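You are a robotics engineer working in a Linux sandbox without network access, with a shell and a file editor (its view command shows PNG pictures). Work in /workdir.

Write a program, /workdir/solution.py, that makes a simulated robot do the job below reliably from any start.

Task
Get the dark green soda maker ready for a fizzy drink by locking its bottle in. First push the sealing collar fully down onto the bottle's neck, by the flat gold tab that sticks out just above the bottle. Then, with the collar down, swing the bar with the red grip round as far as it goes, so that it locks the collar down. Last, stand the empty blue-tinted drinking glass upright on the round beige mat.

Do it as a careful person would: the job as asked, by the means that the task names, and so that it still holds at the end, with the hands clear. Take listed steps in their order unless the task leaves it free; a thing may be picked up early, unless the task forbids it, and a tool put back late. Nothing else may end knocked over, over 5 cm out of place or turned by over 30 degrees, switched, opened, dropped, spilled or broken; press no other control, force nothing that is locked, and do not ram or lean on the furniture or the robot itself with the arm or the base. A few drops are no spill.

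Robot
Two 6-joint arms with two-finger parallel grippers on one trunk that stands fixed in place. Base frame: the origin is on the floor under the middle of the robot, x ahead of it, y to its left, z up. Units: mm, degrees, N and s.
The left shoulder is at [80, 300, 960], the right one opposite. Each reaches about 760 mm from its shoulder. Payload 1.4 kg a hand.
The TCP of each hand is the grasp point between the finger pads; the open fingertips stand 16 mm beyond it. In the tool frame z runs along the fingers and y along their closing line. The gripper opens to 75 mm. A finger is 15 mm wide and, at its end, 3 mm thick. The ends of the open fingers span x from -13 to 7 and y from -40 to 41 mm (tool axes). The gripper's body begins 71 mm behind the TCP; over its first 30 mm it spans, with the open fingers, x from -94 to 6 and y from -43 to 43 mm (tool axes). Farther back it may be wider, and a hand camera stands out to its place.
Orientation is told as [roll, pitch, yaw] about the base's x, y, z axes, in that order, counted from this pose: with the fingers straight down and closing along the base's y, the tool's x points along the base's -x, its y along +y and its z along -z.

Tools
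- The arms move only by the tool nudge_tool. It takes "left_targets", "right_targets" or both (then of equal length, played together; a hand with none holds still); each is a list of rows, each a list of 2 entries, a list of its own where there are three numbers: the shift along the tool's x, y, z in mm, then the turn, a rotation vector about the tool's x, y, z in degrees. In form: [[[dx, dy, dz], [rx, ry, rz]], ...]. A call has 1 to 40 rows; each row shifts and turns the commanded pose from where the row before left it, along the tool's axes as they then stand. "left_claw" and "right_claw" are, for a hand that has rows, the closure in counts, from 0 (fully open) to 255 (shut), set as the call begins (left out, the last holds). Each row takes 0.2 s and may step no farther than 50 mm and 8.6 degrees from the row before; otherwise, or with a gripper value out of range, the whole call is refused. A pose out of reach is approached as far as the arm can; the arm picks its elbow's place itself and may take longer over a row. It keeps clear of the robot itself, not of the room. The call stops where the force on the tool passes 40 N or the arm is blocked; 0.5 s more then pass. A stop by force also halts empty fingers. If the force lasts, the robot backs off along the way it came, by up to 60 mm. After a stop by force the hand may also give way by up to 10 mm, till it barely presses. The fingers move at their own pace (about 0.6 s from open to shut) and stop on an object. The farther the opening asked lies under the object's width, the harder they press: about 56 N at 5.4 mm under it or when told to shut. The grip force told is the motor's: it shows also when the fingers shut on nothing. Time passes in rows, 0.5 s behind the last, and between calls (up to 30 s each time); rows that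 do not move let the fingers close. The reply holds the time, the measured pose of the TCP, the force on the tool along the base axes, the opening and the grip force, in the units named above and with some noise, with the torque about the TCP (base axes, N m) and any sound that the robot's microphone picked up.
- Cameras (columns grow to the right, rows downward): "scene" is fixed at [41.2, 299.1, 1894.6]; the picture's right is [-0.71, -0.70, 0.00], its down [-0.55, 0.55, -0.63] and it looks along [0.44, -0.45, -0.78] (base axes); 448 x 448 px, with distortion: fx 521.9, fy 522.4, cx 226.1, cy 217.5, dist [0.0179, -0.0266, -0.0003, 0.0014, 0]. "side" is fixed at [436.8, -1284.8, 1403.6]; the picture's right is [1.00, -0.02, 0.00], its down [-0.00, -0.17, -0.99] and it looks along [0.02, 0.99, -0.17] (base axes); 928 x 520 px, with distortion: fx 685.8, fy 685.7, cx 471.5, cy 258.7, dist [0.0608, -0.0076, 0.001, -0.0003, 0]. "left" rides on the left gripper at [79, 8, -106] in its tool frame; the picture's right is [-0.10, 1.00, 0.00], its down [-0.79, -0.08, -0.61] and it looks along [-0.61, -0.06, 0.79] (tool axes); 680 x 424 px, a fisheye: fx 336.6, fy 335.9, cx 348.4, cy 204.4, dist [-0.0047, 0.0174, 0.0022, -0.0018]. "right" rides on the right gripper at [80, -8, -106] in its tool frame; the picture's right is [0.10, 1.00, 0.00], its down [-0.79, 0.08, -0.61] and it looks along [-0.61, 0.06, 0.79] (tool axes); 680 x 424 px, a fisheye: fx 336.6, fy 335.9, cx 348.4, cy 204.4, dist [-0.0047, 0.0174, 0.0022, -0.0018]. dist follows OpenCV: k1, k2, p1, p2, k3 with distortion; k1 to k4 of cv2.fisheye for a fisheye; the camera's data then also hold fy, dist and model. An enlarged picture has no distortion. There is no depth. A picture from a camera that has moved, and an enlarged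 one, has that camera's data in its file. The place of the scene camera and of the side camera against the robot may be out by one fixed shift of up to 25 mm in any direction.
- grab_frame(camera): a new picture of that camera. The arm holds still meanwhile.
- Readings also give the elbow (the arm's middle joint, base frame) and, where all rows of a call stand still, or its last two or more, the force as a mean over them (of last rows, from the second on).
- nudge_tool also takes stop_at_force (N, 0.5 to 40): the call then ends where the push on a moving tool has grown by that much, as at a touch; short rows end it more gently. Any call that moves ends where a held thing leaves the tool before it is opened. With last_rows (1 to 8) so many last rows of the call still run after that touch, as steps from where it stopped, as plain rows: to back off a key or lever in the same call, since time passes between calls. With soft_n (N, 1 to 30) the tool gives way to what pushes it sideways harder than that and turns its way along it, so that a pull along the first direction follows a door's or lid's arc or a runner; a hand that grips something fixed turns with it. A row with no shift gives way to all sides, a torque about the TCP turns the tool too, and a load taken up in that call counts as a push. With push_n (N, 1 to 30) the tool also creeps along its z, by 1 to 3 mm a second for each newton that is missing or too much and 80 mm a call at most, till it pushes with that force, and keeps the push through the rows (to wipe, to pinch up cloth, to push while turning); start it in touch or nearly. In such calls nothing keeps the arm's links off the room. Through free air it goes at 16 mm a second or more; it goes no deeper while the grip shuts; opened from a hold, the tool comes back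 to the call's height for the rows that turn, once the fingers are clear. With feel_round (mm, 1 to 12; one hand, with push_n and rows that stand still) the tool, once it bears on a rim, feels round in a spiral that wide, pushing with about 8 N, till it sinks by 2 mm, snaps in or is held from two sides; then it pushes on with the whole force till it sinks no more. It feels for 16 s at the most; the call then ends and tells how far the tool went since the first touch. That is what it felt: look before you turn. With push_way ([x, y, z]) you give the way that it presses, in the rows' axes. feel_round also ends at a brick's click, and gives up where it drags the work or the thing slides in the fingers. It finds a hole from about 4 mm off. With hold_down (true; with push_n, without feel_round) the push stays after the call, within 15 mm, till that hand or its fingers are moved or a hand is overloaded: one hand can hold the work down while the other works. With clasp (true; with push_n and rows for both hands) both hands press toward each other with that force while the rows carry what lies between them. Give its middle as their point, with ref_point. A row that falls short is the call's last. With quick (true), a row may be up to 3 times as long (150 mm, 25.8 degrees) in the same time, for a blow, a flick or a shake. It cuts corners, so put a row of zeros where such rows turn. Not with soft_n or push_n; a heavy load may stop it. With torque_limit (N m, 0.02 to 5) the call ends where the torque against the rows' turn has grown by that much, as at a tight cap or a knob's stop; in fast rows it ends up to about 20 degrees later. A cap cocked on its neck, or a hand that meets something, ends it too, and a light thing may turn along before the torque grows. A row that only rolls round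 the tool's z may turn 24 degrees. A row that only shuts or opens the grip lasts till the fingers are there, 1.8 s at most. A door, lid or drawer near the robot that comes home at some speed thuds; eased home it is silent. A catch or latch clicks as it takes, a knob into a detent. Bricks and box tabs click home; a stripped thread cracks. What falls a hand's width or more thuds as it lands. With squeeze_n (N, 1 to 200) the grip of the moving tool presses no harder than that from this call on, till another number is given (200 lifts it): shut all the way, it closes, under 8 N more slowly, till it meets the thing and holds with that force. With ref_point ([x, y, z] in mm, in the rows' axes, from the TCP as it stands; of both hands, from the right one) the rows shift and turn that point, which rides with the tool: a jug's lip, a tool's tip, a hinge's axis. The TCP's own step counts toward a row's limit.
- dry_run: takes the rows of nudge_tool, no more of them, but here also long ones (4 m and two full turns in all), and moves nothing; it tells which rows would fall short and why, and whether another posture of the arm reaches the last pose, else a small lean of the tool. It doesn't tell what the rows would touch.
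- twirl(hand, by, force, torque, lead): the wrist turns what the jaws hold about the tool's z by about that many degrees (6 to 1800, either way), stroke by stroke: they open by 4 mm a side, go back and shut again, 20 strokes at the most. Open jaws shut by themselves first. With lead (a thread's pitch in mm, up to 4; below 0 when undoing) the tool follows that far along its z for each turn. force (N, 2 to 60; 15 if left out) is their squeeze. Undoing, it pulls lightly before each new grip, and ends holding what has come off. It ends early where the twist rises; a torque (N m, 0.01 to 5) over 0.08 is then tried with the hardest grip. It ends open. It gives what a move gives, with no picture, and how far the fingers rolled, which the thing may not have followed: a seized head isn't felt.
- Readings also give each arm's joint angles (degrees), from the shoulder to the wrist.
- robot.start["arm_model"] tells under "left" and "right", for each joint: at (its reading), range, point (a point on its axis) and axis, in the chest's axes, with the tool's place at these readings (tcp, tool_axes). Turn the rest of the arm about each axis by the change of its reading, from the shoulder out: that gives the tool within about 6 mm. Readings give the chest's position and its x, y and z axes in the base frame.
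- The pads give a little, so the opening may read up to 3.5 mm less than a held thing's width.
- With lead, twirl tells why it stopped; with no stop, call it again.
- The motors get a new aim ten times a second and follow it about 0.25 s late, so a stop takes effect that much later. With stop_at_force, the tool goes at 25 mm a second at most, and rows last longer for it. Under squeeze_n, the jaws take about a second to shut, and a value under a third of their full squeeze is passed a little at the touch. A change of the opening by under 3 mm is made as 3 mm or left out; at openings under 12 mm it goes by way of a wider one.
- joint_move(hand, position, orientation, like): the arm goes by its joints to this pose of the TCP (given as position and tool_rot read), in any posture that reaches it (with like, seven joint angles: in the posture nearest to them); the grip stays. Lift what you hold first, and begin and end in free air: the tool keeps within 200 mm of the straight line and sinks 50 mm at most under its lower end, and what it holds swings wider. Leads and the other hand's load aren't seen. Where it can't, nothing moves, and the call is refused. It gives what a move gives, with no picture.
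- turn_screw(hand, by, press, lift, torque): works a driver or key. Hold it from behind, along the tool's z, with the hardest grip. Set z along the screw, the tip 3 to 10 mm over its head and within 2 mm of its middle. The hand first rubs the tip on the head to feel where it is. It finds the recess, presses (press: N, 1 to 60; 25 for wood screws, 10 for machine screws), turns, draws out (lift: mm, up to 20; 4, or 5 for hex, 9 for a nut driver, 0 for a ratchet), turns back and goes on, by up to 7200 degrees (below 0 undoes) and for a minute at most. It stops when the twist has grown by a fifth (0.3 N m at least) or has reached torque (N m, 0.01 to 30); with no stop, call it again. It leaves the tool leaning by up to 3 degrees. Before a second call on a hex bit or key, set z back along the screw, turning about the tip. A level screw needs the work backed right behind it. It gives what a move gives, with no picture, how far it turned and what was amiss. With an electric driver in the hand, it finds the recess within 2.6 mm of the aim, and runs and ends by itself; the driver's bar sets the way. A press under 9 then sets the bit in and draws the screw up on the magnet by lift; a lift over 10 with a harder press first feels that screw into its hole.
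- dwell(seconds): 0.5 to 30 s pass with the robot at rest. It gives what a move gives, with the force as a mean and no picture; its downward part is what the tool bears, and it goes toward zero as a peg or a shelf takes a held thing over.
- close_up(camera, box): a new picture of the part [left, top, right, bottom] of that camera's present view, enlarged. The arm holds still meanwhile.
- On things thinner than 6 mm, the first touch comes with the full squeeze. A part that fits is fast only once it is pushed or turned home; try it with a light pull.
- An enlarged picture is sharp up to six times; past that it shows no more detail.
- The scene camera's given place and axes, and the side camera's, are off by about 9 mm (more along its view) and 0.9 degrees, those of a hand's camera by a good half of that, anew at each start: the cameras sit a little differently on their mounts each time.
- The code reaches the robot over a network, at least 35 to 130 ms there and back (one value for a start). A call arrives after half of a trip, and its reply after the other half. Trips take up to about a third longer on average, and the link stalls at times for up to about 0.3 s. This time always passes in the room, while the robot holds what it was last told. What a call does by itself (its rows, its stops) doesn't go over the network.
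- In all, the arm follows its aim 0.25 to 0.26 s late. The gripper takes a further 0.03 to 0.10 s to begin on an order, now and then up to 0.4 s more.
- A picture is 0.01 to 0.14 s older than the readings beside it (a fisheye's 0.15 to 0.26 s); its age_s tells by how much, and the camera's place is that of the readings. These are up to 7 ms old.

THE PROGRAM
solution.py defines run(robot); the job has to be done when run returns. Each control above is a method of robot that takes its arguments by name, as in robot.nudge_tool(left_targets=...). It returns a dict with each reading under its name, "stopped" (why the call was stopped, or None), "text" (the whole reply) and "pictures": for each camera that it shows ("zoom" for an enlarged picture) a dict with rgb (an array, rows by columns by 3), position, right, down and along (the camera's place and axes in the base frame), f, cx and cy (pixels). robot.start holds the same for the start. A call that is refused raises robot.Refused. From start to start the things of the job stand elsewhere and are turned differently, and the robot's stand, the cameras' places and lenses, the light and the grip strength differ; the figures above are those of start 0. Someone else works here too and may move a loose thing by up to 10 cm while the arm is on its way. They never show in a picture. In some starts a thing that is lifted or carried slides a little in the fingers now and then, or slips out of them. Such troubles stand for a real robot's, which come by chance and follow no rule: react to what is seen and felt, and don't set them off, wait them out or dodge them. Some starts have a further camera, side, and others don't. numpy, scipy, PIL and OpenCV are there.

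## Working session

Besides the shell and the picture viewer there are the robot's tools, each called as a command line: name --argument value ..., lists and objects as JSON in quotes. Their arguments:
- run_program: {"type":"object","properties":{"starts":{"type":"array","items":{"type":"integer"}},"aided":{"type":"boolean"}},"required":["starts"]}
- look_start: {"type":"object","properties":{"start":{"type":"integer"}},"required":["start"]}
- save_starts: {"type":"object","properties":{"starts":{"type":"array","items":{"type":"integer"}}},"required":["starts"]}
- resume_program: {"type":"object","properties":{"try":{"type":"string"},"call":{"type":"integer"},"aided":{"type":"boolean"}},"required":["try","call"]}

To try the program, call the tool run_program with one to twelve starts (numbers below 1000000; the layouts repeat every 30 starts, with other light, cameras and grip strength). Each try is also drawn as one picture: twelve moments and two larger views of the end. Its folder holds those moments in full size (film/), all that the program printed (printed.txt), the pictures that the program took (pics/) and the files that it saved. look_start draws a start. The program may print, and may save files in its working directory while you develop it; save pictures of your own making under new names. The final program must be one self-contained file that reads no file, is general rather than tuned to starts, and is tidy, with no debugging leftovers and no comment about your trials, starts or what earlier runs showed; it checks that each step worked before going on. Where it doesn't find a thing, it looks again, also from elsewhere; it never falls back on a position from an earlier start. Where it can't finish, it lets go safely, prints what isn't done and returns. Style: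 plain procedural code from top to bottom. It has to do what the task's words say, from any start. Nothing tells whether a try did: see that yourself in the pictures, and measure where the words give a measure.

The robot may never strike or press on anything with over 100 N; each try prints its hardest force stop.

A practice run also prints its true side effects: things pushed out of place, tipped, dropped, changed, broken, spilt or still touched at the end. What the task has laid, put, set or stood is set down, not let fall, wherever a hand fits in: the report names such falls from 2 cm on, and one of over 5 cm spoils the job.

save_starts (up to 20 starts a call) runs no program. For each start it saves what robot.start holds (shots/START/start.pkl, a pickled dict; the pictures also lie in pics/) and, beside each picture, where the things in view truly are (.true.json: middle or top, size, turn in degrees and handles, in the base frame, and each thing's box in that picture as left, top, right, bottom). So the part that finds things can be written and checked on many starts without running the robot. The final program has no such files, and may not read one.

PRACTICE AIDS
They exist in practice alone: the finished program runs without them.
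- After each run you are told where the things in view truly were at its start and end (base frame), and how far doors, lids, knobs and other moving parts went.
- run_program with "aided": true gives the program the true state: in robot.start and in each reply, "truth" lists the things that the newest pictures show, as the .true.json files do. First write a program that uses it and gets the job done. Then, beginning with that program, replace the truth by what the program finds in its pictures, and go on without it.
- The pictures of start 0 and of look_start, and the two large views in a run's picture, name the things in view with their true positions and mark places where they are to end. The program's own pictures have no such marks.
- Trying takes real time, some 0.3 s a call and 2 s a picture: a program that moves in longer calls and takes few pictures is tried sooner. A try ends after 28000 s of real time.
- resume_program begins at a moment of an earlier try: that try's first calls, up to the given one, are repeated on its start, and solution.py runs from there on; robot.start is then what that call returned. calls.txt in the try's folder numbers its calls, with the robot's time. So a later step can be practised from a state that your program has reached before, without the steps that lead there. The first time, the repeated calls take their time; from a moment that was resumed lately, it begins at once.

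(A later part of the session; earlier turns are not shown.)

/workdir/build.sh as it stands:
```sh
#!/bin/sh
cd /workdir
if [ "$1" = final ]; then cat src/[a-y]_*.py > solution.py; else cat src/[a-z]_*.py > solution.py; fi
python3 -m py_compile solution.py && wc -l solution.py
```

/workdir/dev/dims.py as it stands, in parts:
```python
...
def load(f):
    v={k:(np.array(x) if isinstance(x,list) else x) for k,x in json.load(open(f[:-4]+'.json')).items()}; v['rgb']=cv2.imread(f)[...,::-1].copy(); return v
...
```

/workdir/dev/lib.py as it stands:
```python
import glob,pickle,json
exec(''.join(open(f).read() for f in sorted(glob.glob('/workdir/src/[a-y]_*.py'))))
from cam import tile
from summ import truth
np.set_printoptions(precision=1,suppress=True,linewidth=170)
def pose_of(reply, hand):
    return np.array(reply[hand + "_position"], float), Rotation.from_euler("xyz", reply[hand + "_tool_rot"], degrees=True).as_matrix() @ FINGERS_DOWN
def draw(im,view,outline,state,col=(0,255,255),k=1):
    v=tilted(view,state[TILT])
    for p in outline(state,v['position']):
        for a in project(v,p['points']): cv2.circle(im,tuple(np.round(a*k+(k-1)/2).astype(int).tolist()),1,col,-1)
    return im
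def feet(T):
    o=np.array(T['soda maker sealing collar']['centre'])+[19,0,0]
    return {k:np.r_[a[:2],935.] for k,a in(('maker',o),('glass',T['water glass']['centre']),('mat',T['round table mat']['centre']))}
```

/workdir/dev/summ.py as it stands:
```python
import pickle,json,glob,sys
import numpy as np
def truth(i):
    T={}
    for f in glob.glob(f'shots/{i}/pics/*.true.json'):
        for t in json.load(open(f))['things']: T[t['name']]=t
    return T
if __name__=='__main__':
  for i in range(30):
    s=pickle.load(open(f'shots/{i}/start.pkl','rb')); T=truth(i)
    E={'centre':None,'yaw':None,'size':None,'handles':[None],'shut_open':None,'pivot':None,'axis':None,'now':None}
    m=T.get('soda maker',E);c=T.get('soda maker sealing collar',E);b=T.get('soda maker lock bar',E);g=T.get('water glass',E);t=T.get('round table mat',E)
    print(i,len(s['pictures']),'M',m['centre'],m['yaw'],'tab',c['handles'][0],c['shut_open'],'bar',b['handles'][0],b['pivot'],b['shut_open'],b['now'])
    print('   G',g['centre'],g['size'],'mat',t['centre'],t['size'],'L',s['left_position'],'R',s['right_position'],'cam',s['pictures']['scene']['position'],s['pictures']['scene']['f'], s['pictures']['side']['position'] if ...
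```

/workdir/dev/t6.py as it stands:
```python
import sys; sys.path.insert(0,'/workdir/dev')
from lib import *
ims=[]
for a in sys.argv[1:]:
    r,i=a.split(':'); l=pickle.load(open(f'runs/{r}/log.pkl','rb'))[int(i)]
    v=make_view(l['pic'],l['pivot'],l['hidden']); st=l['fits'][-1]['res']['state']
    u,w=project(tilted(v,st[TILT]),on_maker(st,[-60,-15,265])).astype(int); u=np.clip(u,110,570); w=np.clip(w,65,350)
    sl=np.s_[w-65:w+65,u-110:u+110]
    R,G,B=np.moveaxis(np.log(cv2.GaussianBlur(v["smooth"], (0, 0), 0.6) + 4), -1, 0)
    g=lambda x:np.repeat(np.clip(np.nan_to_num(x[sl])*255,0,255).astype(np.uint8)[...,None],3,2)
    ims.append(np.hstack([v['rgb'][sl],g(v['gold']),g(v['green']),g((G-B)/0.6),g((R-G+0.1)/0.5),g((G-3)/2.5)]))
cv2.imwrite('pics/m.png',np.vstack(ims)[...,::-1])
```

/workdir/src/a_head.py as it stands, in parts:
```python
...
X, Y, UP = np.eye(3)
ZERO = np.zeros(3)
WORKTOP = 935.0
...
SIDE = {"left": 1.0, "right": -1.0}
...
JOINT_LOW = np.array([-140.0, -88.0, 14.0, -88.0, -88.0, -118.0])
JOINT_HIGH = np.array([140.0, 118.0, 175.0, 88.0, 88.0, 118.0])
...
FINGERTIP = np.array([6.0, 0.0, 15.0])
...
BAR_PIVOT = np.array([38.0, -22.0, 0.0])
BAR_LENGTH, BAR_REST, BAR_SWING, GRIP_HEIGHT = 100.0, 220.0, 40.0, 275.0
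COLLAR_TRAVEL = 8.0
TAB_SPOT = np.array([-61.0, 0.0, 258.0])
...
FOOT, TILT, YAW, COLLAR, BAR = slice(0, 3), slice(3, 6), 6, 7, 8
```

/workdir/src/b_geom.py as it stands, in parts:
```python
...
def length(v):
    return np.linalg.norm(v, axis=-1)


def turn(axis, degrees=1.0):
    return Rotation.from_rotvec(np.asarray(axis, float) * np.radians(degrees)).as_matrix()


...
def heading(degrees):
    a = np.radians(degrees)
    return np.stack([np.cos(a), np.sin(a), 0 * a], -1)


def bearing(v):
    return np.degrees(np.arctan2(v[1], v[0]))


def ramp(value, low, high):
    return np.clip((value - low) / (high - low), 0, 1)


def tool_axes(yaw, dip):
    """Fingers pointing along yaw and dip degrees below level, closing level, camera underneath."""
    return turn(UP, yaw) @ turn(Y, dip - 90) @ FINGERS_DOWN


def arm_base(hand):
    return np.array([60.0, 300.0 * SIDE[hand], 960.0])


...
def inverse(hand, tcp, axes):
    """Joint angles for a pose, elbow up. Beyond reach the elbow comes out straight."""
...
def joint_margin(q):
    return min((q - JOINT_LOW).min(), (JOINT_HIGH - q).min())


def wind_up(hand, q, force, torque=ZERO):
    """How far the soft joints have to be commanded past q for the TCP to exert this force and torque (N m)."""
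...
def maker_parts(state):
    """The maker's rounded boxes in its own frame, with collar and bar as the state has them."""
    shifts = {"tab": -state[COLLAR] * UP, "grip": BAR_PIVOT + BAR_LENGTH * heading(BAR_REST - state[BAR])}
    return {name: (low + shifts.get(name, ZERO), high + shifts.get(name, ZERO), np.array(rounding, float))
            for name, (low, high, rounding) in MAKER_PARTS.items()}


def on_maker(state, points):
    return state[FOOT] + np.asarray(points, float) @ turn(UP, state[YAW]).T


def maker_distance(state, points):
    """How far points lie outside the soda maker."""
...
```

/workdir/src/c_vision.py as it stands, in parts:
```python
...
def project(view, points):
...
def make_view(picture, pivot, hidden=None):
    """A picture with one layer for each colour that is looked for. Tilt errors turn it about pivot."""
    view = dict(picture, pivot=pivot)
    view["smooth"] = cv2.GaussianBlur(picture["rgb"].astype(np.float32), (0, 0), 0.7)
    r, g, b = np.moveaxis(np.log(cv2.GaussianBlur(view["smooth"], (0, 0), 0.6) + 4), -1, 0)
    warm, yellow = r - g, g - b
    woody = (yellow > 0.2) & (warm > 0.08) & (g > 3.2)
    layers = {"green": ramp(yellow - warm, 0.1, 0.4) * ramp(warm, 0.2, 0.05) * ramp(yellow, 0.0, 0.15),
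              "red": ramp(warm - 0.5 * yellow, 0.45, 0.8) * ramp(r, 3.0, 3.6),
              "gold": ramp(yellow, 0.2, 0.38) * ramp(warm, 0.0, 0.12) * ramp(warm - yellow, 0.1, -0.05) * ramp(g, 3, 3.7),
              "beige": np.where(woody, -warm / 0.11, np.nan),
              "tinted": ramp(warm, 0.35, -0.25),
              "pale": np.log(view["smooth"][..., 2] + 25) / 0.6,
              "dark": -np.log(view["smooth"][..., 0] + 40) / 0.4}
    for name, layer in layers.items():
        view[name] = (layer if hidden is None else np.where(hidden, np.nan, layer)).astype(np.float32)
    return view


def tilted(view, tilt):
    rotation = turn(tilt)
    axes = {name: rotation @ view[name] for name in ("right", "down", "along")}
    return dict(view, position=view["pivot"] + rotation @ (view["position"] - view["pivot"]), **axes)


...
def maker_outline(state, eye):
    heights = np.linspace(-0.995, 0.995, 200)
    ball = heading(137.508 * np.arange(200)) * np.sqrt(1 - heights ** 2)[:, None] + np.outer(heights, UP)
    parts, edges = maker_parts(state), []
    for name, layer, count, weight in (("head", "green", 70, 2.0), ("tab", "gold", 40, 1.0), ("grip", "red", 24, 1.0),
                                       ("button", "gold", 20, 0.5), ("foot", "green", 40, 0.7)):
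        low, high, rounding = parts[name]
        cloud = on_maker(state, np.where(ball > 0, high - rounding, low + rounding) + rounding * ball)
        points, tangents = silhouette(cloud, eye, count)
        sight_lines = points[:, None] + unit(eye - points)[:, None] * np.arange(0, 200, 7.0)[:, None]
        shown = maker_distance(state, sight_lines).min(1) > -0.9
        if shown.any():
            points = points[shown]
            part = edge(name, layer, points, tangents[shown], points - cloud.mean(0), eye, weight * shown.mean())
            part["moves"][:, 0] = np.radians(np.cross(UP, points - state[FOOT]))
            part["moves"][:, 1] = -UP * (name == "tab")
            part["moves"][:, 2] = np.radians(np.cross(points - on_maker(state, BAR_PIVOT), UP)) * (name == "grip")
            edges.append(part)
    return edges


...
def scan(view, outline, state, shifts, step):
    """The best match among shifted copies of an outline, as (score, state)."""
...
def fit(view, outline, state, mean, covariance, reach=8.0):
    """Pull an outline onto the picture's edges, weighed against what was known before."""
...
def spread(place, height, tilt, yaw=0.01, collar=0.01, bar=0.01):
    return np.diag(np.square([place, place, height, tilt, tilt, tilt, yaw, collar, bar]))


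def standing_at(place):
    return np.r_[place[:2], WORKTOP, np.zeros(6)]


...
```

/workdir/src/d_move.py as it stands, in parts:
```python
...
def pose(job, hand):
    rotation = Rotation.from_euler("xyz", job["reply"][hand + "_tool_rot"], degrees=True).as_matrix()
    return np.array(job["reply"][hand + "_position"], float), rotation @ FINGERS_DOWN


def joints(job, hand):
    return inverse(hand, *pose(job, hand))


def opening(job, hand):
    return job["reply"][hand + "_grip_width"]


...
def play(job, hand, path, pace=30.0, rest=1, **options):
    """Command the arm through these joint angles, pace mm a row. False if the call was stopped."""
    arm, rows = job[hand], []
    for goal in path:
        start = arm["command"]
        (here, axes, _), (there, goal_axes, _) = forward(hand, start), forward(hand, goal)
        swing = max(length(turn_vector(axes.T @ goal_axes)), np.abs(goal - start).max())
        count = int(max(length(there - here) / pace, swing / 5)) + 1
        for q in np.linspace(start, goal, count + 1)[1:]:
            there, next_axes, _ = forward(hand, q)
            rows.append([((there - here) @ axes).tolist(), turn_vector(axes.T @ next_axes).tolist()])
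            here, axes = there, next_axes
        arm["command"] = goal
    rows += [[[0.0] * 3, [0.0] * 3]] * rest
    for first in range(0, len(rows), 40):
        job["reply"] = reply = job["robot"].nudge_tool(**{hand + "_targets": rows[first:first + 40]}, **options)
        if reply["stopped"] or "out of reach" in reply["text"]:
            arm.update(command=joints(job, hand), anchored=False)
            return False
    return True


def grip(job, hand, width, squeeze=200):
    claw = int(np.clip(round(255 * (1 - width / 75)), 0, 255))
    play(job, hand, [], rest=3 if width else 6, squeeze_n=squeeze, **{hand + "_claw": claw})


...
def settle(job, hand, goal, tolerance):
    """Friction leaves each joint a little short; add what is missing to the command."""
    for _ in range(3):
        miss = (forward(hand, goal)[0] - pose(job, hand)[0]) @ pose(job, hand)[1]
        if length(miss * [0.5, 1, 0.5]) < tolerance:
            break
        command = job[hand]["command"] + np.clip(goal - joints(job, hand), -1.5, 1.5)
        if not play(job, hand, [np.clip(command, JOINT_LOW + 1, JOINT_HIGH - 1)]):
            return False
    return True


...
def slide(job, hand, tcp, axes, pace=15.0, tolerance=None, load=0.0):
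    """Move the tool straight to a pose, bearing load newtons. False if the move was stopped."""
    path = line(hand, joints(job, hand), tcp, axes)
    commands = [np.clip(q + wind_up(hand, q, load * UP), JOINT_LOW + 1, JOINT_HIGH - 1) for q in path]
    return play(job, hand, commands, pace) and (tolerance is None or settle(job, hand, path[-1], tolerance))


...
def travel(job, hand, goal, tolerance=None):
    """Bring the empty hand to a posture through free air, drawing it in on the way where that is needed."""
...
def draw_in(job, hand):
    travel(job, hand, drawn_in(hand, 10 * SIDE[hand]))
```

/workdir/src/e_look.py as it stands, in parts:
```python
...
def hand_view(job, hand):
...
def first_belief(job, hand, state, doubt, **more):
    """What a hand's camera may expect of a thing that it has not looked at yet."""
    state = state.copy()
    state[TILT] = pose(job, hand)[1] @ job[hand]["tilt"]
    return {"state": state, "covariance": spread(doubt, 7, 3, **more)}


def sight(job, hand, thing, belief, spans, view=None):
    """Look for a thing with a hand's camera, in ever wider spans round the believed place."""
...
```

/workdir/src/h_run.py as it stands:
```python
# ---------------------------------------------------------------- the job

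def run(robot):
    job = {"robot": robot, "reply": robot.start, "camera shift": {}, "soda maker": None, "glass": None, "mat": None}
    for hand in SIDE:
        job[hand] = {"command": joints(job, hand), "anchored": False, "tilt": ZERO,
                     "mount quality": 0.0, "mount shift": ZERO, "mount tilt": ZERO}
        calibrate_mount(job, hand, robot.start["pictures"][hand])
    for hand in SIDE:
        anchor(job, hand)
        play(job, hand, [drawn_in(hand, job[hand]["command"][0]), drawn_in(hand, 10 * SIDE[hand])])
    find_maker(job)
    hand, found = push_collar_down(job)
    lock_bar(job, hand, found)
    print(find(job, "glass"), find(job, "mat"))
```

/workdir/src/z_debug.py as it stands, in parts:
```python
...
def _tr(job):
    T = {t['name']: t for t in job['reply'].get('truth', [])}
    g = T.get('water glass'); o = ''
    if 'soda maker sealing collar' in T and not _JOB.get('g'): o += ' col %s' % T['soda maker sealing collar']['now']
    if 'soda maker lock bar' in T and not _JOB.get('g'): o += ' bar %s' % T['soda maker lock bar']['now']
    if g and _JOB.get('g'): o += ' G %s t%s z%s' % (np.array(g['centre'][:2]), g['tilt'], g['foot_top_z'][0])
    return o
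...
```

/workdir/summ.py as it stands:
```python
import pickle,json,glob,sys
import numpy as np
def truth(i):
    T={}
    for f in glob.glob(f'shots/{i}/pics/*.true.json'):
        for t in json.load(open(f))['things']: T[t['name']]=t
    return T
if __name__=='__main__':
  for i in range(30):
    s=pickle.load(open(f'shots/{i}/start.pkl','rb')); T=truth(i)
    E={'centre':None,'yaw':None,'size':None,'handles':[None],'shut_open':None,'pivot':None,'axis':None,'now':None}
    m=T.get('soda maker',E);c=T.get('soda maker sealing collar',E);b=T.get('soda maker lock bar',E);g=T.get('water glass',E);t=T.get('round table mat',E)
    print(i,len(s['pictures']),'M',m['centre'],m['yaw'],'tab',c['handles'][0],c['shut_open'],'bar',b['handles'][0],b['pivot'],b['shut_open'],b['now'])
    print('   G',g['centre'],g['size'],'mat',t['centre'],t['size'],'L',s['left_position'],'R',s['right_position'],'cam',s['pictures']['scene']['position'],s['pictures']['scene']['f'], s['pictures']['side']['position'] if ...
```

```bash
cd /workdir && grep -h "FIT" runs/011_start8/log.txt runs/011_start3/log.txt | grep -v locate | cut -c1-6,40-170;  python3 dev/t6.py 011_start5:5 011_start5:6 011_start8:5 011_start8:7 011_start3:6 011_start3:7 010_start18:7 011_start3:13
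```

```text
FIT 0 -5.5  0.1 -0.  -0.1] q 0.80 1 59/100 -1 100/100
FIT 1 -2.6 -0.1  0.   0.1] q 0.87 1 100/100 -1 73/100
FIT 2 .6  23.9 934.6   0.    0.   -0.   -0.7   0.    0. ] q 0.87 head 81/100 tab 100/100 grip 100/100 button 65/100 foot 92/100
FIT 3 .6  67.4 933.6   0.   -0.   -0.    1.    0.    0. ] q 0.57 head 31/58 tab 0/0 grip 0/0 button 10/15 foot 96/100
FIT 4 r maker [583.2  49.6 932.7   0.1  -0.7  -1.9  -0.6  -0.7   0.3] q 0.97 head 85/87 tab 93/100 grip 100/100 button 50/60 foot 0/0
FIT 5 r maker [584.8  50.9 933.7   0.1  -0.9  -2.1  -0.4   0.1   0.6] q 0.88 head 79/90 tab 87/100 grip 100/100 button 50/87 foot 0/0
FIT 6 r maker [583.6  50.6 932.5   0.5  -0.6  -1.8  -0.4   7.    0.3] q 0.88 head 83/90 tab 81/100 grip 100/100 button 50/100 foot 0/0
FIT 7 .6  48.  923.6  -0.8  -2.9  -0.3  -0.4   7.5  -0.7] q 0.82 head 75/91 tab 80/100 grip 100/100 button 30/80 foot 0/0
FIT 8 .8  45.4 923.8  -0.5  -3.   -0.6  -0.5   7.   -0.2] q 0.75 head 70/92 tab 56/100 grip 100/100 button 50/100 foot 0/0
FIT 9 3.6  -0.1  -3.1  -1.   -0.1   6.6   0.6] q 0.84 head 82/100 tab 87/100 grip 83/100 foot 0/0
FIT 1123.8  -0.1  -2.9  -1.3   0.    6.9   1.4] q 0.77 head 70/90 tab 76/100 grip 75/100 foot 0/0
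FIT 1323.5   0.3  -2.8  -1.4  -0.    6.9  10.7] q 0.82 head 84/89 tab 75/100 grip 75/100 foot 0/0
FIT 0  6.4 -0.   0.   0. ] q 0.87 1 76/100 -1 97/100
FIT 1 13.2  0.1  0.1 -0. ] q 0.90 1 100/100 -1 80/100
FIT 2 .4 -25.  934.3   0.    0.   -0.   -0.1   0.    0. ] q 0.87 head 77/100 tab 100/100 grip 100/100 button 70/100 foot 100/100
FIT 3 .1  45.7 935.9  -0.    0.    0.   -0.8  -0.   -0. ] q 0.83 head 82/100 tab 54/100 grip 100/100 button 100/100 foot 92/100
FIT 4 r maker [637.5  -3.8 923.7   0.2  -1.8  -0.8  -0.1  -0.5   0.1] q 0.89 head 90/98 tab 100/100 grip 100/100 button 18/100 foot 0/0
FIT 5 r maker [637.   -3.3 925.2   0.4  -1.6  -0.5  -0.1  -1.    0.6] q 0.74 head 68/93 tab 62/100 grip 100/100 button 42/100 foot 0/0
FIT 6 r maker [636.7  -2.8 924.9   0.5  -2.   -0.6  -0.1   7.2   0.5] q 0.73 head 66/90 tab 64/100 grip 100/100 button 0/100 foot 0/0
FIT 7 5.6   0.7  -2.2   0.2   0.4   7.2   0.4] q 0.84 head 78/100 tab 84/100 grip 95/100 foot 0/0
FIT 9 6.    0.7  -2.3   0.3   0.5   7.9   0.4] q 0.82 head 86/100 tab 82/100 grip 75/100 foot 0/0
FIT 1124.5   0.6  -1.9   0.2   0.4   7.1   5.9] q 0.83 head 82/90 tab 78/100 grip 75/100 foot 0/0Traceback (most recent call last):
  File "/workdir/dev/t6.py", line 5, in <module>
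    r,i=a.split(':'); l=pickle.load(open(f'runs/{r}/log.pkl','rb'))[int(i)]
                        ~~~~~~~~~~~~~~~~~~~~~~~~~~~~~~~~~~~~~~~~~~~^^^^^^^^
IndexError: list index out of range
```

View /workdir/pics/m.png

```text
The path /workdir/pics/m.png does not exist. Please provide a valid path.
```

```bash
cd /workdir && python3 dev/t6.py 011_start5:5 011_start5:6 011_start8:5 011_start8:7 011_start3:6 011_start3:7 010_start18:7 011_start3:11
```

```text
(no output)
```

View /workdir/pics/m.png

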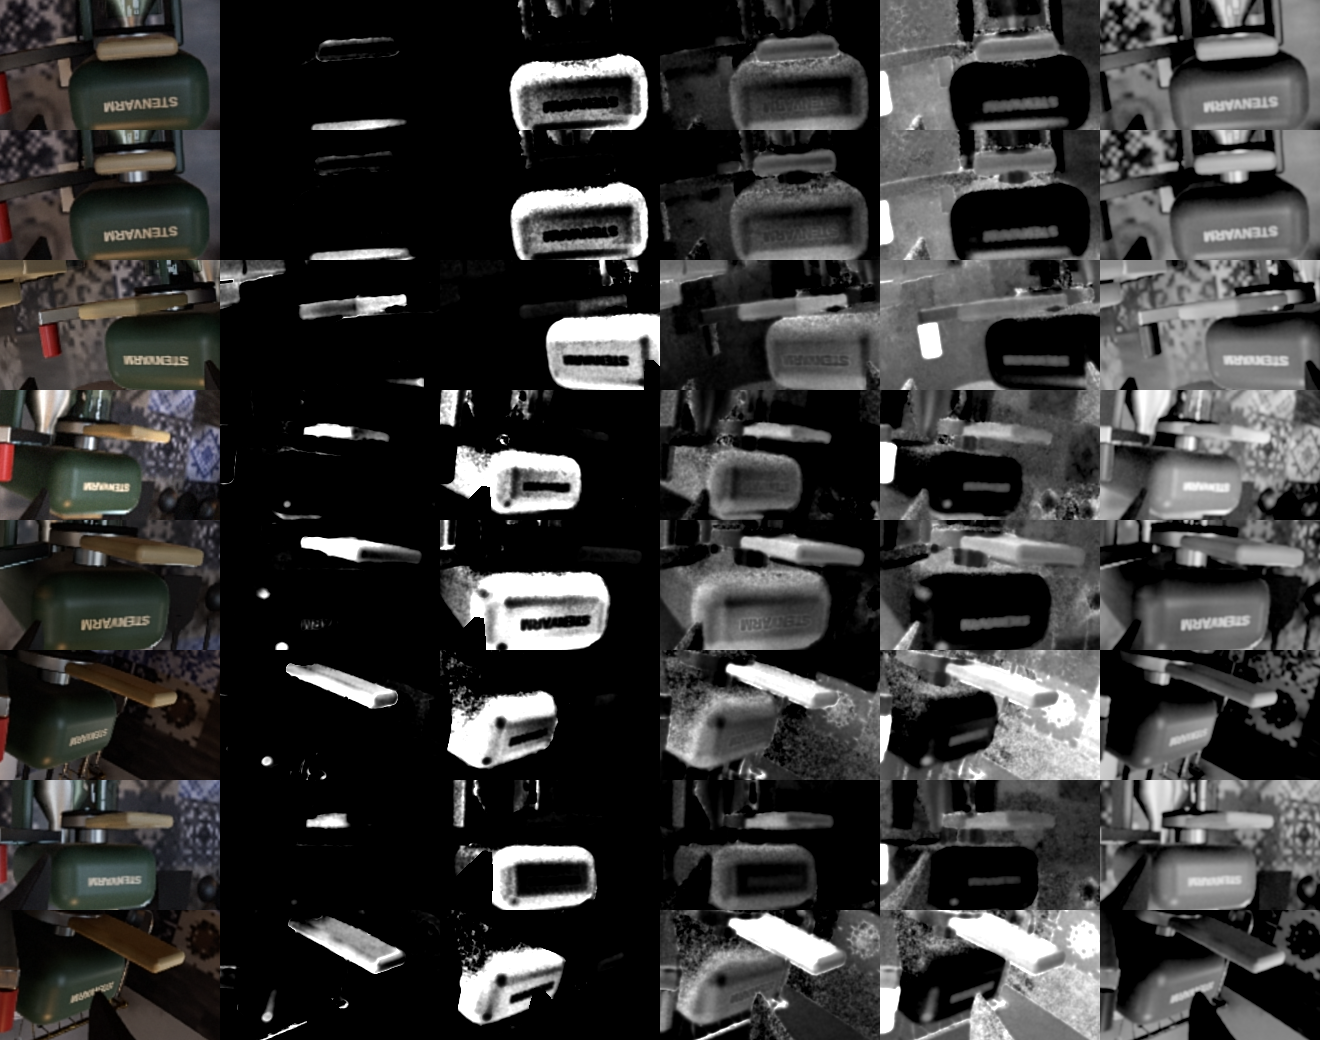

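```bash
cd /workdir && cat dev/t4.py && python3 - <<'E'
s=open('src/c_vision.py').read()
old=s[s.index('    r, g, b = np.moveaxis(np.log'):s.index('              "beige"')]
new='''    red, green, blue = np.moveaxis(cv2.GaussianBlur(view["smooth"], (0, 0), 0.6) + 4, -1, 0)
    warm, yellow = np.log(red / green), np.log(green / blue)
    woody = (yellow > 0.2) & (warm > 0.08) & (green > 25)
    golden = (np.minimum(red, green) - blue) / np.sqrt(green + 20) / 2
    layers = {"green": ramp(yellow - warm, 0.1, 0.4) * ramp(warm, 0.2, 0.05) * ramp(yellow, 0.0, 0.15),
              "red": ramp(warm - 0.5 * yellow, 0.45, 0.8) * ramp(red, 20, 36),
              "gold": np.maximum(golden, -0.2) * ramp(warm - yellow, 0.12, -0.02),
'''
open('src/c_vision.py','w').write(s.replace(old,new))
E
cat > dev/t7.py <<'E'
import sys; sys.path.insert(0,'/workdir/dev')
from lib import *
for r in sorted(glob.glob('runs/'+sys.argv[1]+'/log.pkl')):
    L=pickle.load(open(r,'rb')); o=[]
    for i,l in enumerate(L):
        fs=[f for f in l['fits'] if f['who'].endswith('locate') and f['outline']=='maker_outline']
        if not fs: continue
        f=fs[0]; view=make_view(l['pic'],l['pivot'],l['hidden'])
        found=fit(view,maker_outline,f['start'],f['mean'],f['cov'],f['reach'])
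        state = found["state"].copy()
        for index, values in ((BAR, np.linspace(0, BAR_SWING, 17)), (COLLAR, np.linspace(0, COLLAR_TRAVEL, 5))):
            trials = [np.where(np.arange(9) == index, value, state) for value in values]
            state = max(trials, key=lambda trial: scan(view, maker_outline, trial, ZERO[None], 3)[0])
        g=fit(view, maker_outline, state, state, found["covariance"] + spread(1, 1, 0.3, 0.3, 3, 8), 6)
        o.append('%d: c%.1f b%.1f t%d q%d'%(i,g['state'][COLLAR],g['state'][BAR],100*g['matched']['tab'],100*g['quality']))
    print(r[5:-8],' | '.join(o))
E
python3 dev/t7.py '01[01]*'; python3 dev/t4.py 2>&1 | cut -c1-150 | tail -32
```

```text
from lib import *
import time,sys
cam=sys.argv[1]
for i in range(30):
    s=pickle.load(open(f'shots/{i}/start.pkl','rb'));F=feet(truth(i)); p=s['pictures'][cam]
    hid=np.any([balls_mask(p,*arm_balls(h,inverse(h,*pose_of(s,h)),75)) for h in SIDE],0)
    v=make_view(p,p['position'],hid); t=time.time(); out=[]; e0=None
    for n,ol,st in(('maker',maker_outline,10),('glass',glass_outline,3),('mat',mat_outline,5)):
        c=sweep(v,ol,st,np.zeros(9)); r=[fit(v,ol,a,a,spread(20,3,.1,15 if n=='maker' else .01),4) for a in c]
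        if not r: out.append(n+' none'); continue
        e=r[0]['state'][:3]-F[n]
        if e0 is None: e0=e.copy(); e=np.r_[e[:2],r[0]['state'][YAW]]
        else: e=(e-e0)[:2]
        out.append(f"{n} {np.round(e)} q "+' '.join('%.2f'%a['quality'] for a in r))
    print(i,' | '.join(out),'%.1f'%(time.time()-t))
010_start18 4: c-0.4 b-0.8 t100 q82 | 5: c-1.1 b-0.0 t96 q80 | 6: c6.6 b-0.3 t97 q82 | 7: c6.8 b-0.3 t96 q87 | 8: c6.6 b0.1 t100 q89
010_start3 4: c-0.7 b0.7 t100 q96 | 5: c-0.8 b1.0 t96 q88 | 6: c6.9 b0.4 t96 q85 | 7: c6.5 b0.4 t100 q94
010_start5 4: c-1.0 b-0.3 t100 q99 | 5: c-5.1 b-1.0 t92 q95 | 6: c3.1 b-0.2 t90 q89 | 7: c5.6 b-1.1 t87 q77
010_start8 4: c-0.4 b-0.1 t96 q96 | 5: c-0.2 b0.6 t93 q95 | 6: c7.3 b0.1 t96 q96 | 7: c7.3 b0.6 t100 q89
011_start3 4: c-0.6 b0.3 t100 q93 | 5: c-0.9 b0.9 t96 q86 | 6: c7.1 b0.2 t96 q87 | 7: c6.9 b0.1 t100 q91 | 9: c7.4 b0.0 t94 q86 | 11: c6.5 b5.5 t96 q89
011_start5 4: c-0.9 b-0.5 t100 q100 | 5: c-2.1 b-0.3 t93 q95 | 6: c5.0 b-0.3 t90 q90 | 7: c4.6 b-0.2 t90 q91 | 8: c4.4 b-0.3 t87 q90
011_start8 4: c-0.7 b0.2 t96 q98 | 5: c-0.3 b-0.1 t96 q92 | 6: c7.0 b0.4 t97 q95 | 7: c7.4 b0.0 t100 q87 | 8: c6.9 b-0.4 t100 q89 | 9: c6.7 b0.3 t100 q89 | 11: c6.2 b0.6 t94 q83 | 13: c6.4 b10.0 t93 q88
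Traceback (most recent call last):
  File "/workdir/dev/t4.py", line 3, in <module>
    cam=sys.argv[1]
        ~~~~~~~~^^^
IndexError: list index out of range
```

```bash
cd /workdir && python3 dev/t4.py scene 2>&1 | cut -d'|' -f1 | paste - - | cut -c1-150; cat > dev/t8.py <<'E'
import sys; sys.path.insert(0,'/workdir/dev')
from lib import *
ims=[]
for a in sys.argv[1:]:
    r,i=a.split(':'); l=pickle.load(open(f'runs/{r}/log.pkl','rb'))[int(i)]
    f=l['fits'][0]; view=make_view(l['pic'],l['pivot'],l['hidden'])
    g=fit(view,maker_outline,f['start'],f['mean'],f['cov'],f['reach']); print(f['mean'],np.sqrt(np.diag(f['cov'])),'\n',g['state'],np.sqrt(np.diag(g['covariance'])))
    im=cv2.resize((255*(l['pic']['rgb']/255.)**0.6).astype(np.uint8),None,fx=2.5,fy=2.5,interpolation=cv2.INTER_CUBIC)
    draw(im,view,maker_outline,g['state'],k=2.5)
    u,w=(2.5*project(tilted(view,g['state'][TILT]),on_maker(g['state'],[-45,-25,275]))).astype(int); w=max(w,180)
    ims.append(im[w-180:w+180,u-330:u+330])
cv2.imwrite('pics/m.png',np.hstack(ims)[...,::-1])
E
rm -f pics/m.png; python3 dev/t8.py 010_start5:5 010_start5:7
```

```text
0 maker [25.  4. -0.] q 0.94 0.23 0.18 	1 maker [-16.  -4.   0.] q 0.90 0.24 0.23 
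2 maker [-8.  9.  0.] q 0.93 0.37 0.37 	3 maker [-31. -24.  -0.] q 0.91 0.21 0.22 
4 maker [ 19. -19.   0.] q 0.88 0.34 0.20 	5 maker [ 11. -17.  -0.] q 0.93 0.41 0.29 
6 maker [-14.   9.   0.] q 0.91 0.92 0.22 	7 maker [-25.  -9.   0.] q 0.89 0.23 0.14 
8 maker [  9. -26.  -1.] q 0.91 0.23 0.30 	9 maker [ -3. -11.  -0.] q 0.98 0.21 0.12 
10 maker [-20. -10.   0.] q 0.89 0.24 0.34 	11 maker [-7. 12. -0.] q 0.92 0.27 0.23 
12 maker [12. -4.  1.] q 0.85 0.24 0.28 	13 maker [ -8. -16.   1.] q 0.93 0.40 0.28 
14 maker [-15.  -9.  -1.] q 0.92 0.29 0.21 	15 maker [ 3. 14.  1.] q 0.87 0.21 0.20 
16 maker [26.  5. -0.] q 0.89 0.21 0.23 	17 maker [-4. -9.  1.] q 0.88 0.24 0.20 
18 maker [22. 26.  1.] q 0.91 0.21 0.21 	19 maker [-3. 29.  1.] q 0.96 0.46 0.21 
20 maker [-9.  2.  0.] q 0.88 0.45 0.17 	21 maker [  5. -10.  -0.] q 0.91 0.21 0.40 
22 maker [20. 12.  0.] q 0.90 0.22 0.23 	23 maker [13. 26. -0.] q 0.94 0.20 0.20 
24 maker [-16. -21.  -1.] q 0.94 0.21 0.28 	25 maker [10. 10. -0.] q 0.92 0.22 0.92 
26 maker [23. 30. -1.] q 0.93 0.16 0.20 	27 maker [ 5. 33.  1.] q 0.90 0.21 0.25 
28 maker [ 9. -8. -0.] q 0.87 0.24 0.26 	29 maker [-2. 17.  0.] q 0.89 0.35 0.22 
[682.  348.2 938.   -1.5   1.4  -1.2  -0.2   1.6  -0.3] [2.9 4.7 4.1 0.9 1.6 1.7 1.1 3.4 8. ] 
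 [680.5 350.3 932.3  -0.5   5.6  -1.3   0.1  -5.   -0.9] [0.9 2.2 0.7 0.3 0.4 1.1 1.  0.4 0.7]
[680.9 349.6 934.3  -0.5   4.9  -0.4  -0.1   9.6  -0.4] [2.6 3.5 2.7 0.9 1.  1.5 1.2 3.1 8. ] 
 [678.9 348.3 938.6  -0.6   3.   -1.1  -0.5   5.3  -1.2] [1.7 1.8 0.7 0.3 0.6 1.1 1.  0.7 0.8]
```

View /workdir/pics/m.png

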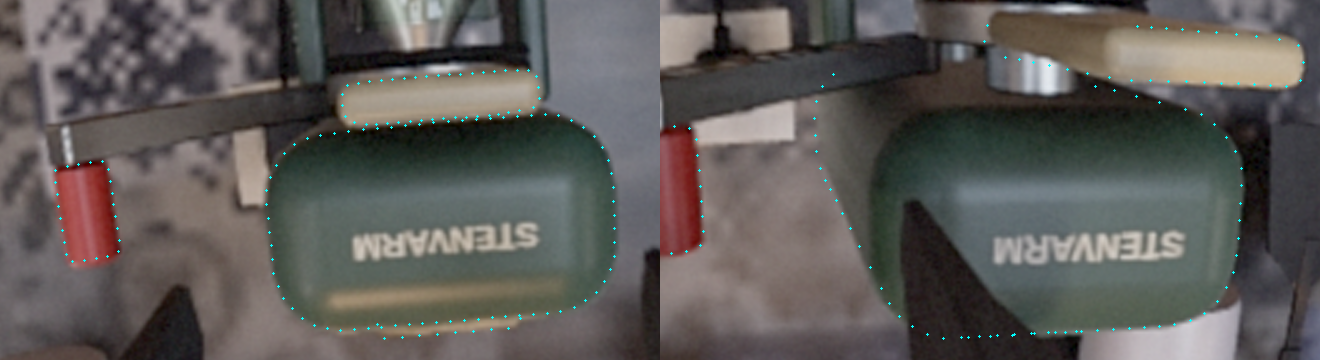

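```bash
cd /workdir && python3 - <<'E'
s=open('src/c_vision.py').read()
s=s.replace('''        shown = maker_distance(state, sight_lines).min(1) > -0.9
''','''        shown = maker_distance(state, sight_lines).min(1) > -0.9
        if name == "head":  # its underside mirrors the worktop and shows no green
            shown &= (points - state[FOOT])[:, 2] > low[2] + 5
''')
open('src/c_vision.py','w').write(s)
E
cat > src/f_maker.py <<'E'
# ---------------------------------------------------------------- the soda maker

def maker_pose(state, point, yaw):
    """A level tool pose given in the maker's frame, as the arm has to be told it."""
    return on_maker(state, point), turn(-state[TILT]) @ tool_axes(state[YAW] + yaw, 0)


def bite_pose(state, angle):
    """The fingers along the bar: their pads on the red grip, their tips on the bar behind it."""
    point = BAR_PIVOT + (BAR_LENGTH - 8) * heading(BAR_REST - angle) + BITE_HEIGHT * UP
    return maker_pose(state, point, BAR_REST - 180 - angle)


def hand_for_maker(state):
    return max(SIDE, key=lambda hand: min(joint_margin(inverse(hand, *bite_pose(state, a))) for a in (0, 35)))


def reaching_axes(hand, point, dip):
    """Tool axes that point from the shoulder to a place, dipping as steeply as the arm allows up to dip."""
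    yaw = bearing(point - arm_base(hand))
    for dip in np.arange(dip, -1, -2.0):
        if joint_margin(inverse(hand, point, tool_axes(yaw, dip))) > 18:
            break
    return tool_axes(yaw, dip)


def sight_maker(job, hand, belief, spans, turned=0.3):
    """Measure the maker with its collar and bar, wherever in their travel those two stand."""
    view = hand_view(job, hand)
    loose = belief["covariance"] + spread(2 * turned, 0, 0, turned, 3, 8)
    found = sight(job, hand, "soda maker", dict(belief, covariance=loose), spans, view)
    if found is None:
        return None
    state = found["state"].copy()
    for index, values in ((BAR, np.linspace(0, BAR_SWING, 17)), (COLLAR, np.linspace(0, COLLAR_TRAVEL, 3))):
        trials = [np.where(np.arange(9) == index, value, state) for value in values]
        state = max(trials, key=lambda trial: scan(view, maker_outline, trial, ZERO[None], 3)[0])
    return fit(view, maker_outline, state, state, found["covariance"] + spread(1, 1, 0.3, 0.3, 3, 8), 6)


def view_maker(job, hand, belief=None):
    """Stand the open hand before the maker and measure it; from other places too if that fails."""
    places = [(55, 0, 30), (110, 0, 25), (150, -30, 0), (150, 30, 40)]
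    for back, aside, up in places[belief is None:]:
        state = job["soda maker"] if belief is None else belief["state"]
        spot = on_maker(state, TAB_SPOT + aside * Y)
        tcp = spot - back * heading(bearing(spot - arm_base(hand))) + up * UP
        travel(job, hand, inverse(hand, tcp, reaching_axes(hand, tcp, 16 if back < 100 else 26)))
        if opening(job, hand) < 70:
            grip(job, hand, 75)
        if belief is None:
            found = sight_maker(job, hand, first_belief(job, hand, state, 25, yaw=1.0), (56, 120))
        else:
            found = sight_maker(job, hand, belief, (12, 56, 120))
        if found:
            return found
    raise RuntimeError("the soda maker could not be made out from close by")


def note_maker(job, found):
    job["soda maker"] = np.r_[found["state"][:2], WORKTOP, ZERO, found["state"][YAW:]]


def meet_maker(job, hand):
    """Measure the maker from close by, and bring the fixed cameras into line with that measure."""
    before = job["soda maker"][FOOT]
    found = view_maker(job, hand)
    note_maker(job, found)
    found = view_maker(job, hand, found)
    note_maker(job, found)
    for camera, shift in job["camera shift"].items():
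        job["camera shift"][camera] = shift + job["soda maker"][FOOT] - before
    return found


def press_tab(job, hand, state):
    """Set the shut fingertips on the tab and press harder and harder till the collar clicks home."""
    spot = on_maker(state, TAB_SPOT - state[COLLAR] * UP)
    axes = reaching_axes(hand, spot + 30 * UP, 16)
    touch = spot - axes @ FINGERTIP
    grip(job, hand, 0)
    slide(job, hand, touch + 14 * UP, axes, tolerance=2.5)
    slide(job, hand, touch - 3 * UP, axes, pace=6)
    q = inverse(hand, touch - 6 * UP, axes)
    clicked = False
    for force in np.arange(6, 31, 2.0):
        if not play(job, hand, [q + wind_up(hand, q, -force * UP)]) or length(pose(job, hand)[0] - touch) > 45:
            break
        clicked = "click" in job["reply"].get("heard", "")
        if clicked:
            break
    play(job, hand, [q], pace=35)
    slide(job, hand, touch + 20 * UP, axes)
    return clicked


def push_collar_down(job, hand, found):
    for _ in range(3):
        clicked = press_tab(job, hand, found["state"])
        found = view_maker(job, hand, found)
        note_maker(job, found)
        if found["state"][COLLAR] > (0.4 if clicked else 0.8) * COLLAR_TRAVEL:
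            return found
    raise RuntimeError("the collar does not stay down")


def line_up(job, hand, found, pose_at, back):
    """Stand the open fingers a little short of a pose on the maker, and measure it anew from there."""
    tcp, axes = pose_at(found["state"])
    travel(job, hand, inverse(hand, tcp - back * axes[:, 2], axes))
    if opening(job, hand) < 70:
        grip(job, hand, 75)
    return sight_maker(job, hand, found, (12, 56), turned=3) or view_maker(job, hand, found)


def twist_bar(job, hand, found):
    """Bite the bar and turn it most of the way with the wrist. A plain push would slide the light maker."""
    found = line_up(job, hand, found, lambda state: bite_pose(state, state[BAR]), 55)
    state = found["state"]
    tcp, axes = bite_pose(state, state[BAR])
    grip(job, hand, 32)
    slide(job, hand, tcp - 35 * axes[:, 2], axes, tolerance=1.5)
    slide(job, hand, tcp, axes, pace=8, tolerance=1.0)
    grip(job, hand, 0)
    if 7 < opening(job, hand) < 18:
        for angle in np.arange(state[BAR], BAR_SWING + 6, 4.0):
            q = inverse(hand, *bite_pose(state, angle))
            if not play(job, hand, [q + wind_up(hand, q, -7 * UP)], pace=20):
                break
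            reached = (state[YAW] + BAR_REST - bearing(pose(job, hand)[0] - on_maker(state, BAR_PIVOT)) + 180) % 360 - 180
            sight_maker(job, hand, found, (12,), turned=5)
            if reached > 30:
                break
        play(job, hand, [joints(job, hand)])
    grip(job, hand, 24)
    tcp, axes = pose(job, hand)
    slide(job, hand, tcp - 60 * axes[:, 2], axes, pace=10)
    return found


def clamp_pose(state, aside):
    """The fingers either side of the tab and the bar's end."""
    return maker_pose(state, [-66, aside, BITE_HEIGHT], 0)


def squeeze_bar_home(job, hand, found):
    """Shut the fingers on the bar's end and the tab's far edge, which presses the bar to its stop."""
    state = found["state"]
    outer = maker_parts(state)["grip"][0][1]
    tcp, axes = clamp_pose(state, (outer + 18) / 2)
    slide(job, hand, tcp - 42 * axes[:, 2], axes, tolerance=1.2)
    slide(job, hand, tcp, axes, pace=8, tolerance=1.5)
    play(job, hand, [inverse(hand, *clamp_pose(state, -3))], pace=4, rest=5, squeeze_n=25, **{hand + "_claw": 255})
    width = opening(job, hand)
    grip(job, hand, 75)
    slide(job, hand, pose(job, hand)[0] - 60 * axes[:, 2], axes, pace=10)
    return width


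def lock_bar(job, hand, found):
    for _ in range(4):
        if found["state"][BAR] < 26:
            found = twist_bar(job, hand, found)
        else:
            width = squeeze_bar_home(job, hand, found)
        found = line_up(job, hand, found, lambda state: clamp_pose(state, -14), 60)
        note_maker(job, found)
        if found["state"][BAR] > BAR_SWING - 2:
            draw_in(job, hand)
            return
    raise RuntimeError("the bar does not go round to its stop")


E
python3 - <<'E'
s=open('/workdir/src/d_move.py').read()
s=s.replace('''    for goal in path:
        start = arm["command"]
''','''    for goal in path:
        start, goal = arm["command"], np.clip(goal, JOINT_LOW + 1, JOINT_HIGH - 1)
''')
s=s.replace('''        command = job[hand]["command"] + np.clip(goal - joints(job, hand), -1.5, 1.5)
        if not play(job, hand, [np.clip(command, JOINT_LOW + 1, JOINT_HIGH - 1)]):''','''        if not play(job, hand, [job[hand]["command"] + np.clip(goal - joints(job, hand), -1.5, 1.5)]):''')
s=s.replace('''    commands = [np.clip(q + wind_up(hand, q, load * UP), JOINT_LOW + 1, JOINT_HIGH - 1) for q in path]''','''    commands = [q + wind_up(hand, q, load * UP) for q in path]''')
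open('/workdir/src/d_move.py','w').write(s)
s=open('/workdir/src/h_run.py').read()
s=s[:s.index('    hand, found = push')]+'''    hand = hand_for_maker(job["soda maker"])
    found = push_collar_down(job, hand, meet_maker(job, hand))
    lock_bar(job, hand, found)
'''
open('/workdir/src/h_run.py','w').write(s)
s=open('/workdir/src/z_debug.py').read()
s=s.replace("o += ' bar %s' % T['soda maker lock bar']['now']","o += ' bar %s piv %s' % (T['soda maker lock bar']['now'], T['soda maker lock bar']['pivot'][:2])\n    if 'soda maker' in T and not _JOB.get('g'): o += ' yaw %s' % (T['soda maker']['yaw'] + 90)")
s=s.replace("[-34:]","[-24:]")
open('/workdir/src/z_debug.py','w').write(s)
E
./build.sh; cat > dev/t9.py <<'E'
import sys; sys.path.insert(0,'/workdir/dev')
from lib import *
seen=set()
for i in range(30):
    F=feet(truth(i))['maker']
    if tuple(F) in seen: continue
    seen.add(tuple(F)); st=standing_at(F)
    print(i,F,hand_for_maker(st),{h:[round(joint_margin(inverse(h,*p))) for p in (bite_pose(st,0),bite_pose(st,35),bite_pose(st,44),clamp_pose(st,-3),(on_maker(st,TAB_SPOT),reaching_axes(h,on_maker(st,TAB_SPOT),16)))] for h in SIDE})
E
python3 dev/t9.py
```

```text
929 solution.pyTraceback (most recent call last):
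  File "/workdir/dev/t9.py", line 8, in <module>
    print(i,F,hand_for_maker(st),{h:[round(joint_margin(inverse(h,*p))) for p in (bite_pose(st,0),bite_pose(st,35),bite_pose(st,44),clamp_pose(st,-3),(on_maker(st,TAB_SPOT),reaching_axes(h,on_maker(st,TAB_SPOT),16)))] for h in SIDE})
              ~~~~~~~~~~~~~~^^^^
  File "<string>", line 715, in hand_for_maker
  File "<string>", line 715, in <lambda>
  File "<string>", line 715, in <genexpr>
  File "<string>", line 710, in bite_pose
NameError: name 'BITE_HEIGHT' is not defined. Did you mean: 'MAT_HEIGHT'?
```

```bash
cd /workdir && sed -i 's/^BAR_LENGTH, BAR_REST, BAR_SWING, GRIP_HEIGHT = .*/BAR_LENGTH, BAR_REST, BAR_SWING, BITE_HEIGHT = 100.0, 220.0, 40.0, 250.0/' src/a_head.py && ./build.sh && python3 dev/t9.py
```

```text
929 solution.py
0 [630. 100. 935.] right {'left': [0, 48, 62, 57, 54], 'right': [56, 39, 16, 24, 26]}
2 [630. 200. 935.] left {'left': [13, 61, 75, 71, 62], 'right': [29, 0, 0, 0, 0]}
3 [630.   0. 935.] right {'left': [-2, 39, 51, 46, 36], 'right': [63, 57, 44, 47, 36]}
4 [580.  50. 935.] right {'left': [-102, 39, 52, 47, 61], 'right': [72, 48, 35, 38, 42]}
5 [680. 350. 935.] left {'left': [31, 75, 75, 76, 49], 'right': [0, 0, 0, 0, 0]}
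7 [ 680. -150.  935.] right {'left': [-96, 0, 0, 0, 0], 'right': [43, 72, 64, 67, 42]}
11 [580. 150. 935.] right {'left': [5, 50, 65, 60, 68], 'right': [62, 36, 0, 11, 22]}
18 [580. -50. 935.] right {'left': [-99, 30, 42, 37, 42], 'right': [58, 59, 45, 47, 61]}
24 [680. 450. 935.] left {'left': [43, 72, 64, 67, 42], 'right': [0, 0, 0, 0, 0]}
```

run_program --starts '[5,8]' --aided true

```text
start 5: the program ran to its end; ended at 86 s after 64 calls; force stops 0; side effects: none; picture: runs/012_start5/film.png
truly, at the start (base frame, mm): soda maker sealing collar middle [661.0, 350.0, 1187.0], slid to 0.3 (shut 0.0, open 8.0); soda maker lock bar middle [674.0, 291.0, 1194.0], turned to 0.0 degrees (shut 0.0, open 40.0); water glass middle [547.0, 483.0, 988.0], turned 110.0 degrees; round table mat middle [535.0, 144.0, 937.0], turned 123.0 degrees; back ring switch middle [522.0, 585.0, 944.0], turned to -8.0 degrees (shut -8.0, open 8.0); sink cupboard left door middle [438.0, -239.0, 493.0], turned to 0.0 degrees (shut 0.0, open 90.0); pan cupboard door middle [438.0, 170.0, 493.0], turned to 0.0 degrees (shut 0.0, open 90.0); soda bottle middle [680.0, 350.0, 1062.0], turned -90.0 degrees; back ring plus button middle [523.0, 617.0, 941.0], slid to -0.0 (shut 0.0, open 2.0)
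truly, at the end (base frame, mm): soda maker sealing collar middle [660.0, 349.0, 1179.0], slid to 8.0 (shut 0.0, open 8.0); soda maker lock bar middle [659.0, 327.0, 1194.0], turned to 40.0 degrees (shut 0.0, open 40.0); water glass middle [547.0, 483.0, 988.0], turned 110.0 degrees; round table mat middle [535.0, 144.0, 937.0], turned 123.0 degrees; back ring switch middle [522.0, 585.0, 944.0], turned to -8.0 degrees (shut -8.0, open 8.0); soda bottle middle [679.0, 349.0, 1062.0], turned -91.0 degrees; back ring plus button middle [523.0, 617.0, 941.0], slid to -0.0 (shut 0.0, open 2.0); soda maker gas button middle [689.0, 348.0, 1254.0], slid to -0.0 (shut 0.0, open 2.0)
truly, parts that move: soda maker sealing collar slides from 0 (shut) to 8 (open) mm: 0.3 at the start, 0.3 to 8 on the way, 8 at the end; soda maker lock bar turns from 0 (shut) to 40 (open) degrees: 0 at the start, 0 to 40 on the way, 40 at the end; back ring switch turns from -8 (shut) to 8 (open) degrees: -8 at the start, -8 to -8 on the way, -8 at the end; sink cupboard left door turns from 0 (shut) to 90 (open) degrees: 0 at the start, 0 to 0 on the way, 0 at the end; pan cupboard door turns from 0 (shut) to 90 (open) degrees: 0 at the start, 0 to 0 on the way, 0 at the end; back ring plus button slides from 0 (shut) to 2 (open) mm: -0 at the start, -0 to -0 on the way, -0 at the end; soda maker gas button slides from 0 (shut) to 2 (open) mm: -0 at the start, -0 to -0 on the way, -0 at the end; coffee capsule lid turns from 0 (shut) to 92 (open) degrees: -0 at the start, -0 to -0 on the way, -0 at the end

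start 8: the program ran to its end; ended at 108 s after 71 calls; force stops 0; side effects: none; picture: runs/012_start8/film.png
truly, at the start (base frame, mm): soda maker sealing collar middle [561.0, 50.0, 1187.0], slid to 0.3 (shut 0.0, open 8.0); soda maker lock bar middle [574.0, -9.0, 1194.0], turned to 0.0 degrees (shut 0.0, open 40.0); water glass middle [535.0, 200.0, 988.0], turned -72.0 degrees; round table mat middle [423.0, -178.0, 937.0], turned 26.0 degrees; back ring switch middle [422.0, 285.0, 944.0], turned to -8.0 degrees (shut -8.0, open 8.0); back ring plus button middle [423.0, 317.0, 941.0], slid to -0.0 (shut 0.0, open 2.0); back ring minus button middle [423.0, 377.0, 941.0], slid to -0.0 (shut 0.0, open 2.0); front ring plus button middle [423.0, 467.0, 941.0], slid to -0.0 (shut 0.0, open 2.0); front ring minus button middle [423.0, 527.0, 941.0], slid to -0.0 (shut 0.0, open 2.0); front ring switch middle [422.0, 559.0, 944.0], turned to -8.0 degrees (shut -8.0, open 8.0); cutlery drawer middle [483.0, 390.0, 756.0], slid to 0.0 (shut 0.0, open 377.0); soda bottle middle [580.0, 50.0, 1062.0], turned -90.0 degrees; soda maker middle [623.0, 50.0, 1092.0], turned -90.0 degrees; soda maker gas button middle [590.0, 50.0, 1253.0], slid to -0.0 (shut 0.0, open 2.0)
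truly, at the end (base frame, mm): soda maker sealing collar middle [561.0, 51.0, 1179.0], slid to 8.0 (shut 0.0, open 8.0); soda maker lock bar middle [560.0, 29.0, 1194.0], turned to 40.0 degrees (shut 0.0, open 40.0); water glass middle [535.0, 200.0, 988.0], turned -72.0 degrees; round table mat middle [423.0, -178.0, 937.0], turned 26.0 degrees; back ring plus button middle [423.0, 317.0, 941.0], slid to -0.0 (shut 0.0, open 2.0); back ring minus button middle [423.0, 377.0, 941.0], slid to -0.0 (shut 0.0, open 2.0); back ring switch middle [422.0, 285.0, 944.0], turned to -8.0 degrees (shut -8.0, open 8.0); front ring plus button middle [423.0, 467.0, 941.0], slid to -0.0 (shut 0.0, open 2.0); front ring minus button middle [423.0, 527.0, 941.0], slid to -0.0 (shut 0.0, open 2.0); front ring switch middle [422.0, 559.0, 944.0], turned to -8.0 degrees (shut -8.0, open 8.0); coffee capsule lid middle [659.0, -300.0, 1161.0], turned to -0.0 degrees (shut 0.0, open 92.0); soda bottle middle [580.0, 51.0, 1062.0], turned -90.0 degrees; soda maker gas button middle [590.0, 51.0, 1253.0], slid to -0.0 (shut 0.0, open 2.0); cutlery drawer middle [483.0, 390.0, 756.0], slid to 0.0 (shut 0.0, open 377.0)
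truly, parts that move: soda maker sealing collar slides from 0 (shut) to 8 (open) mm: 0.3 at the start, 0.3 to 8 on the way, 8 at the end; soda maker lock bar turns from 0 (shut) to 40 (open) degrees: 0 at the start, 0 to 40 on the way, 40 at the end; back ring switch turns from -8 (shut) to 8 (open) degrees: -8 at the start, -8 to -8 on the way, -8 at the end; back ring plus button slides from 0 (shut) to 2 (open) mm: -0 at the start, -0 to -0 on the way, -0 at the end; back ring minus button slides from 0 (shut) to 2 (open) mm: -0 at the start, -0 to -0 on the way, -0 at the end; front ring plus button slides from 0 (shut) to 2 (open) mm: -0 at the start, -0 to -0 on the way, -0 at the end; front ring minus button slides from 0 (shut) to 2 (open) mm: -0 at the start, -0 to -0 on the way, -0 at the end; front ring switch turns from -8 (shut) to 8 (open) degrees: -8 at the start, -8 to -8 on the way, -8 at the end
```

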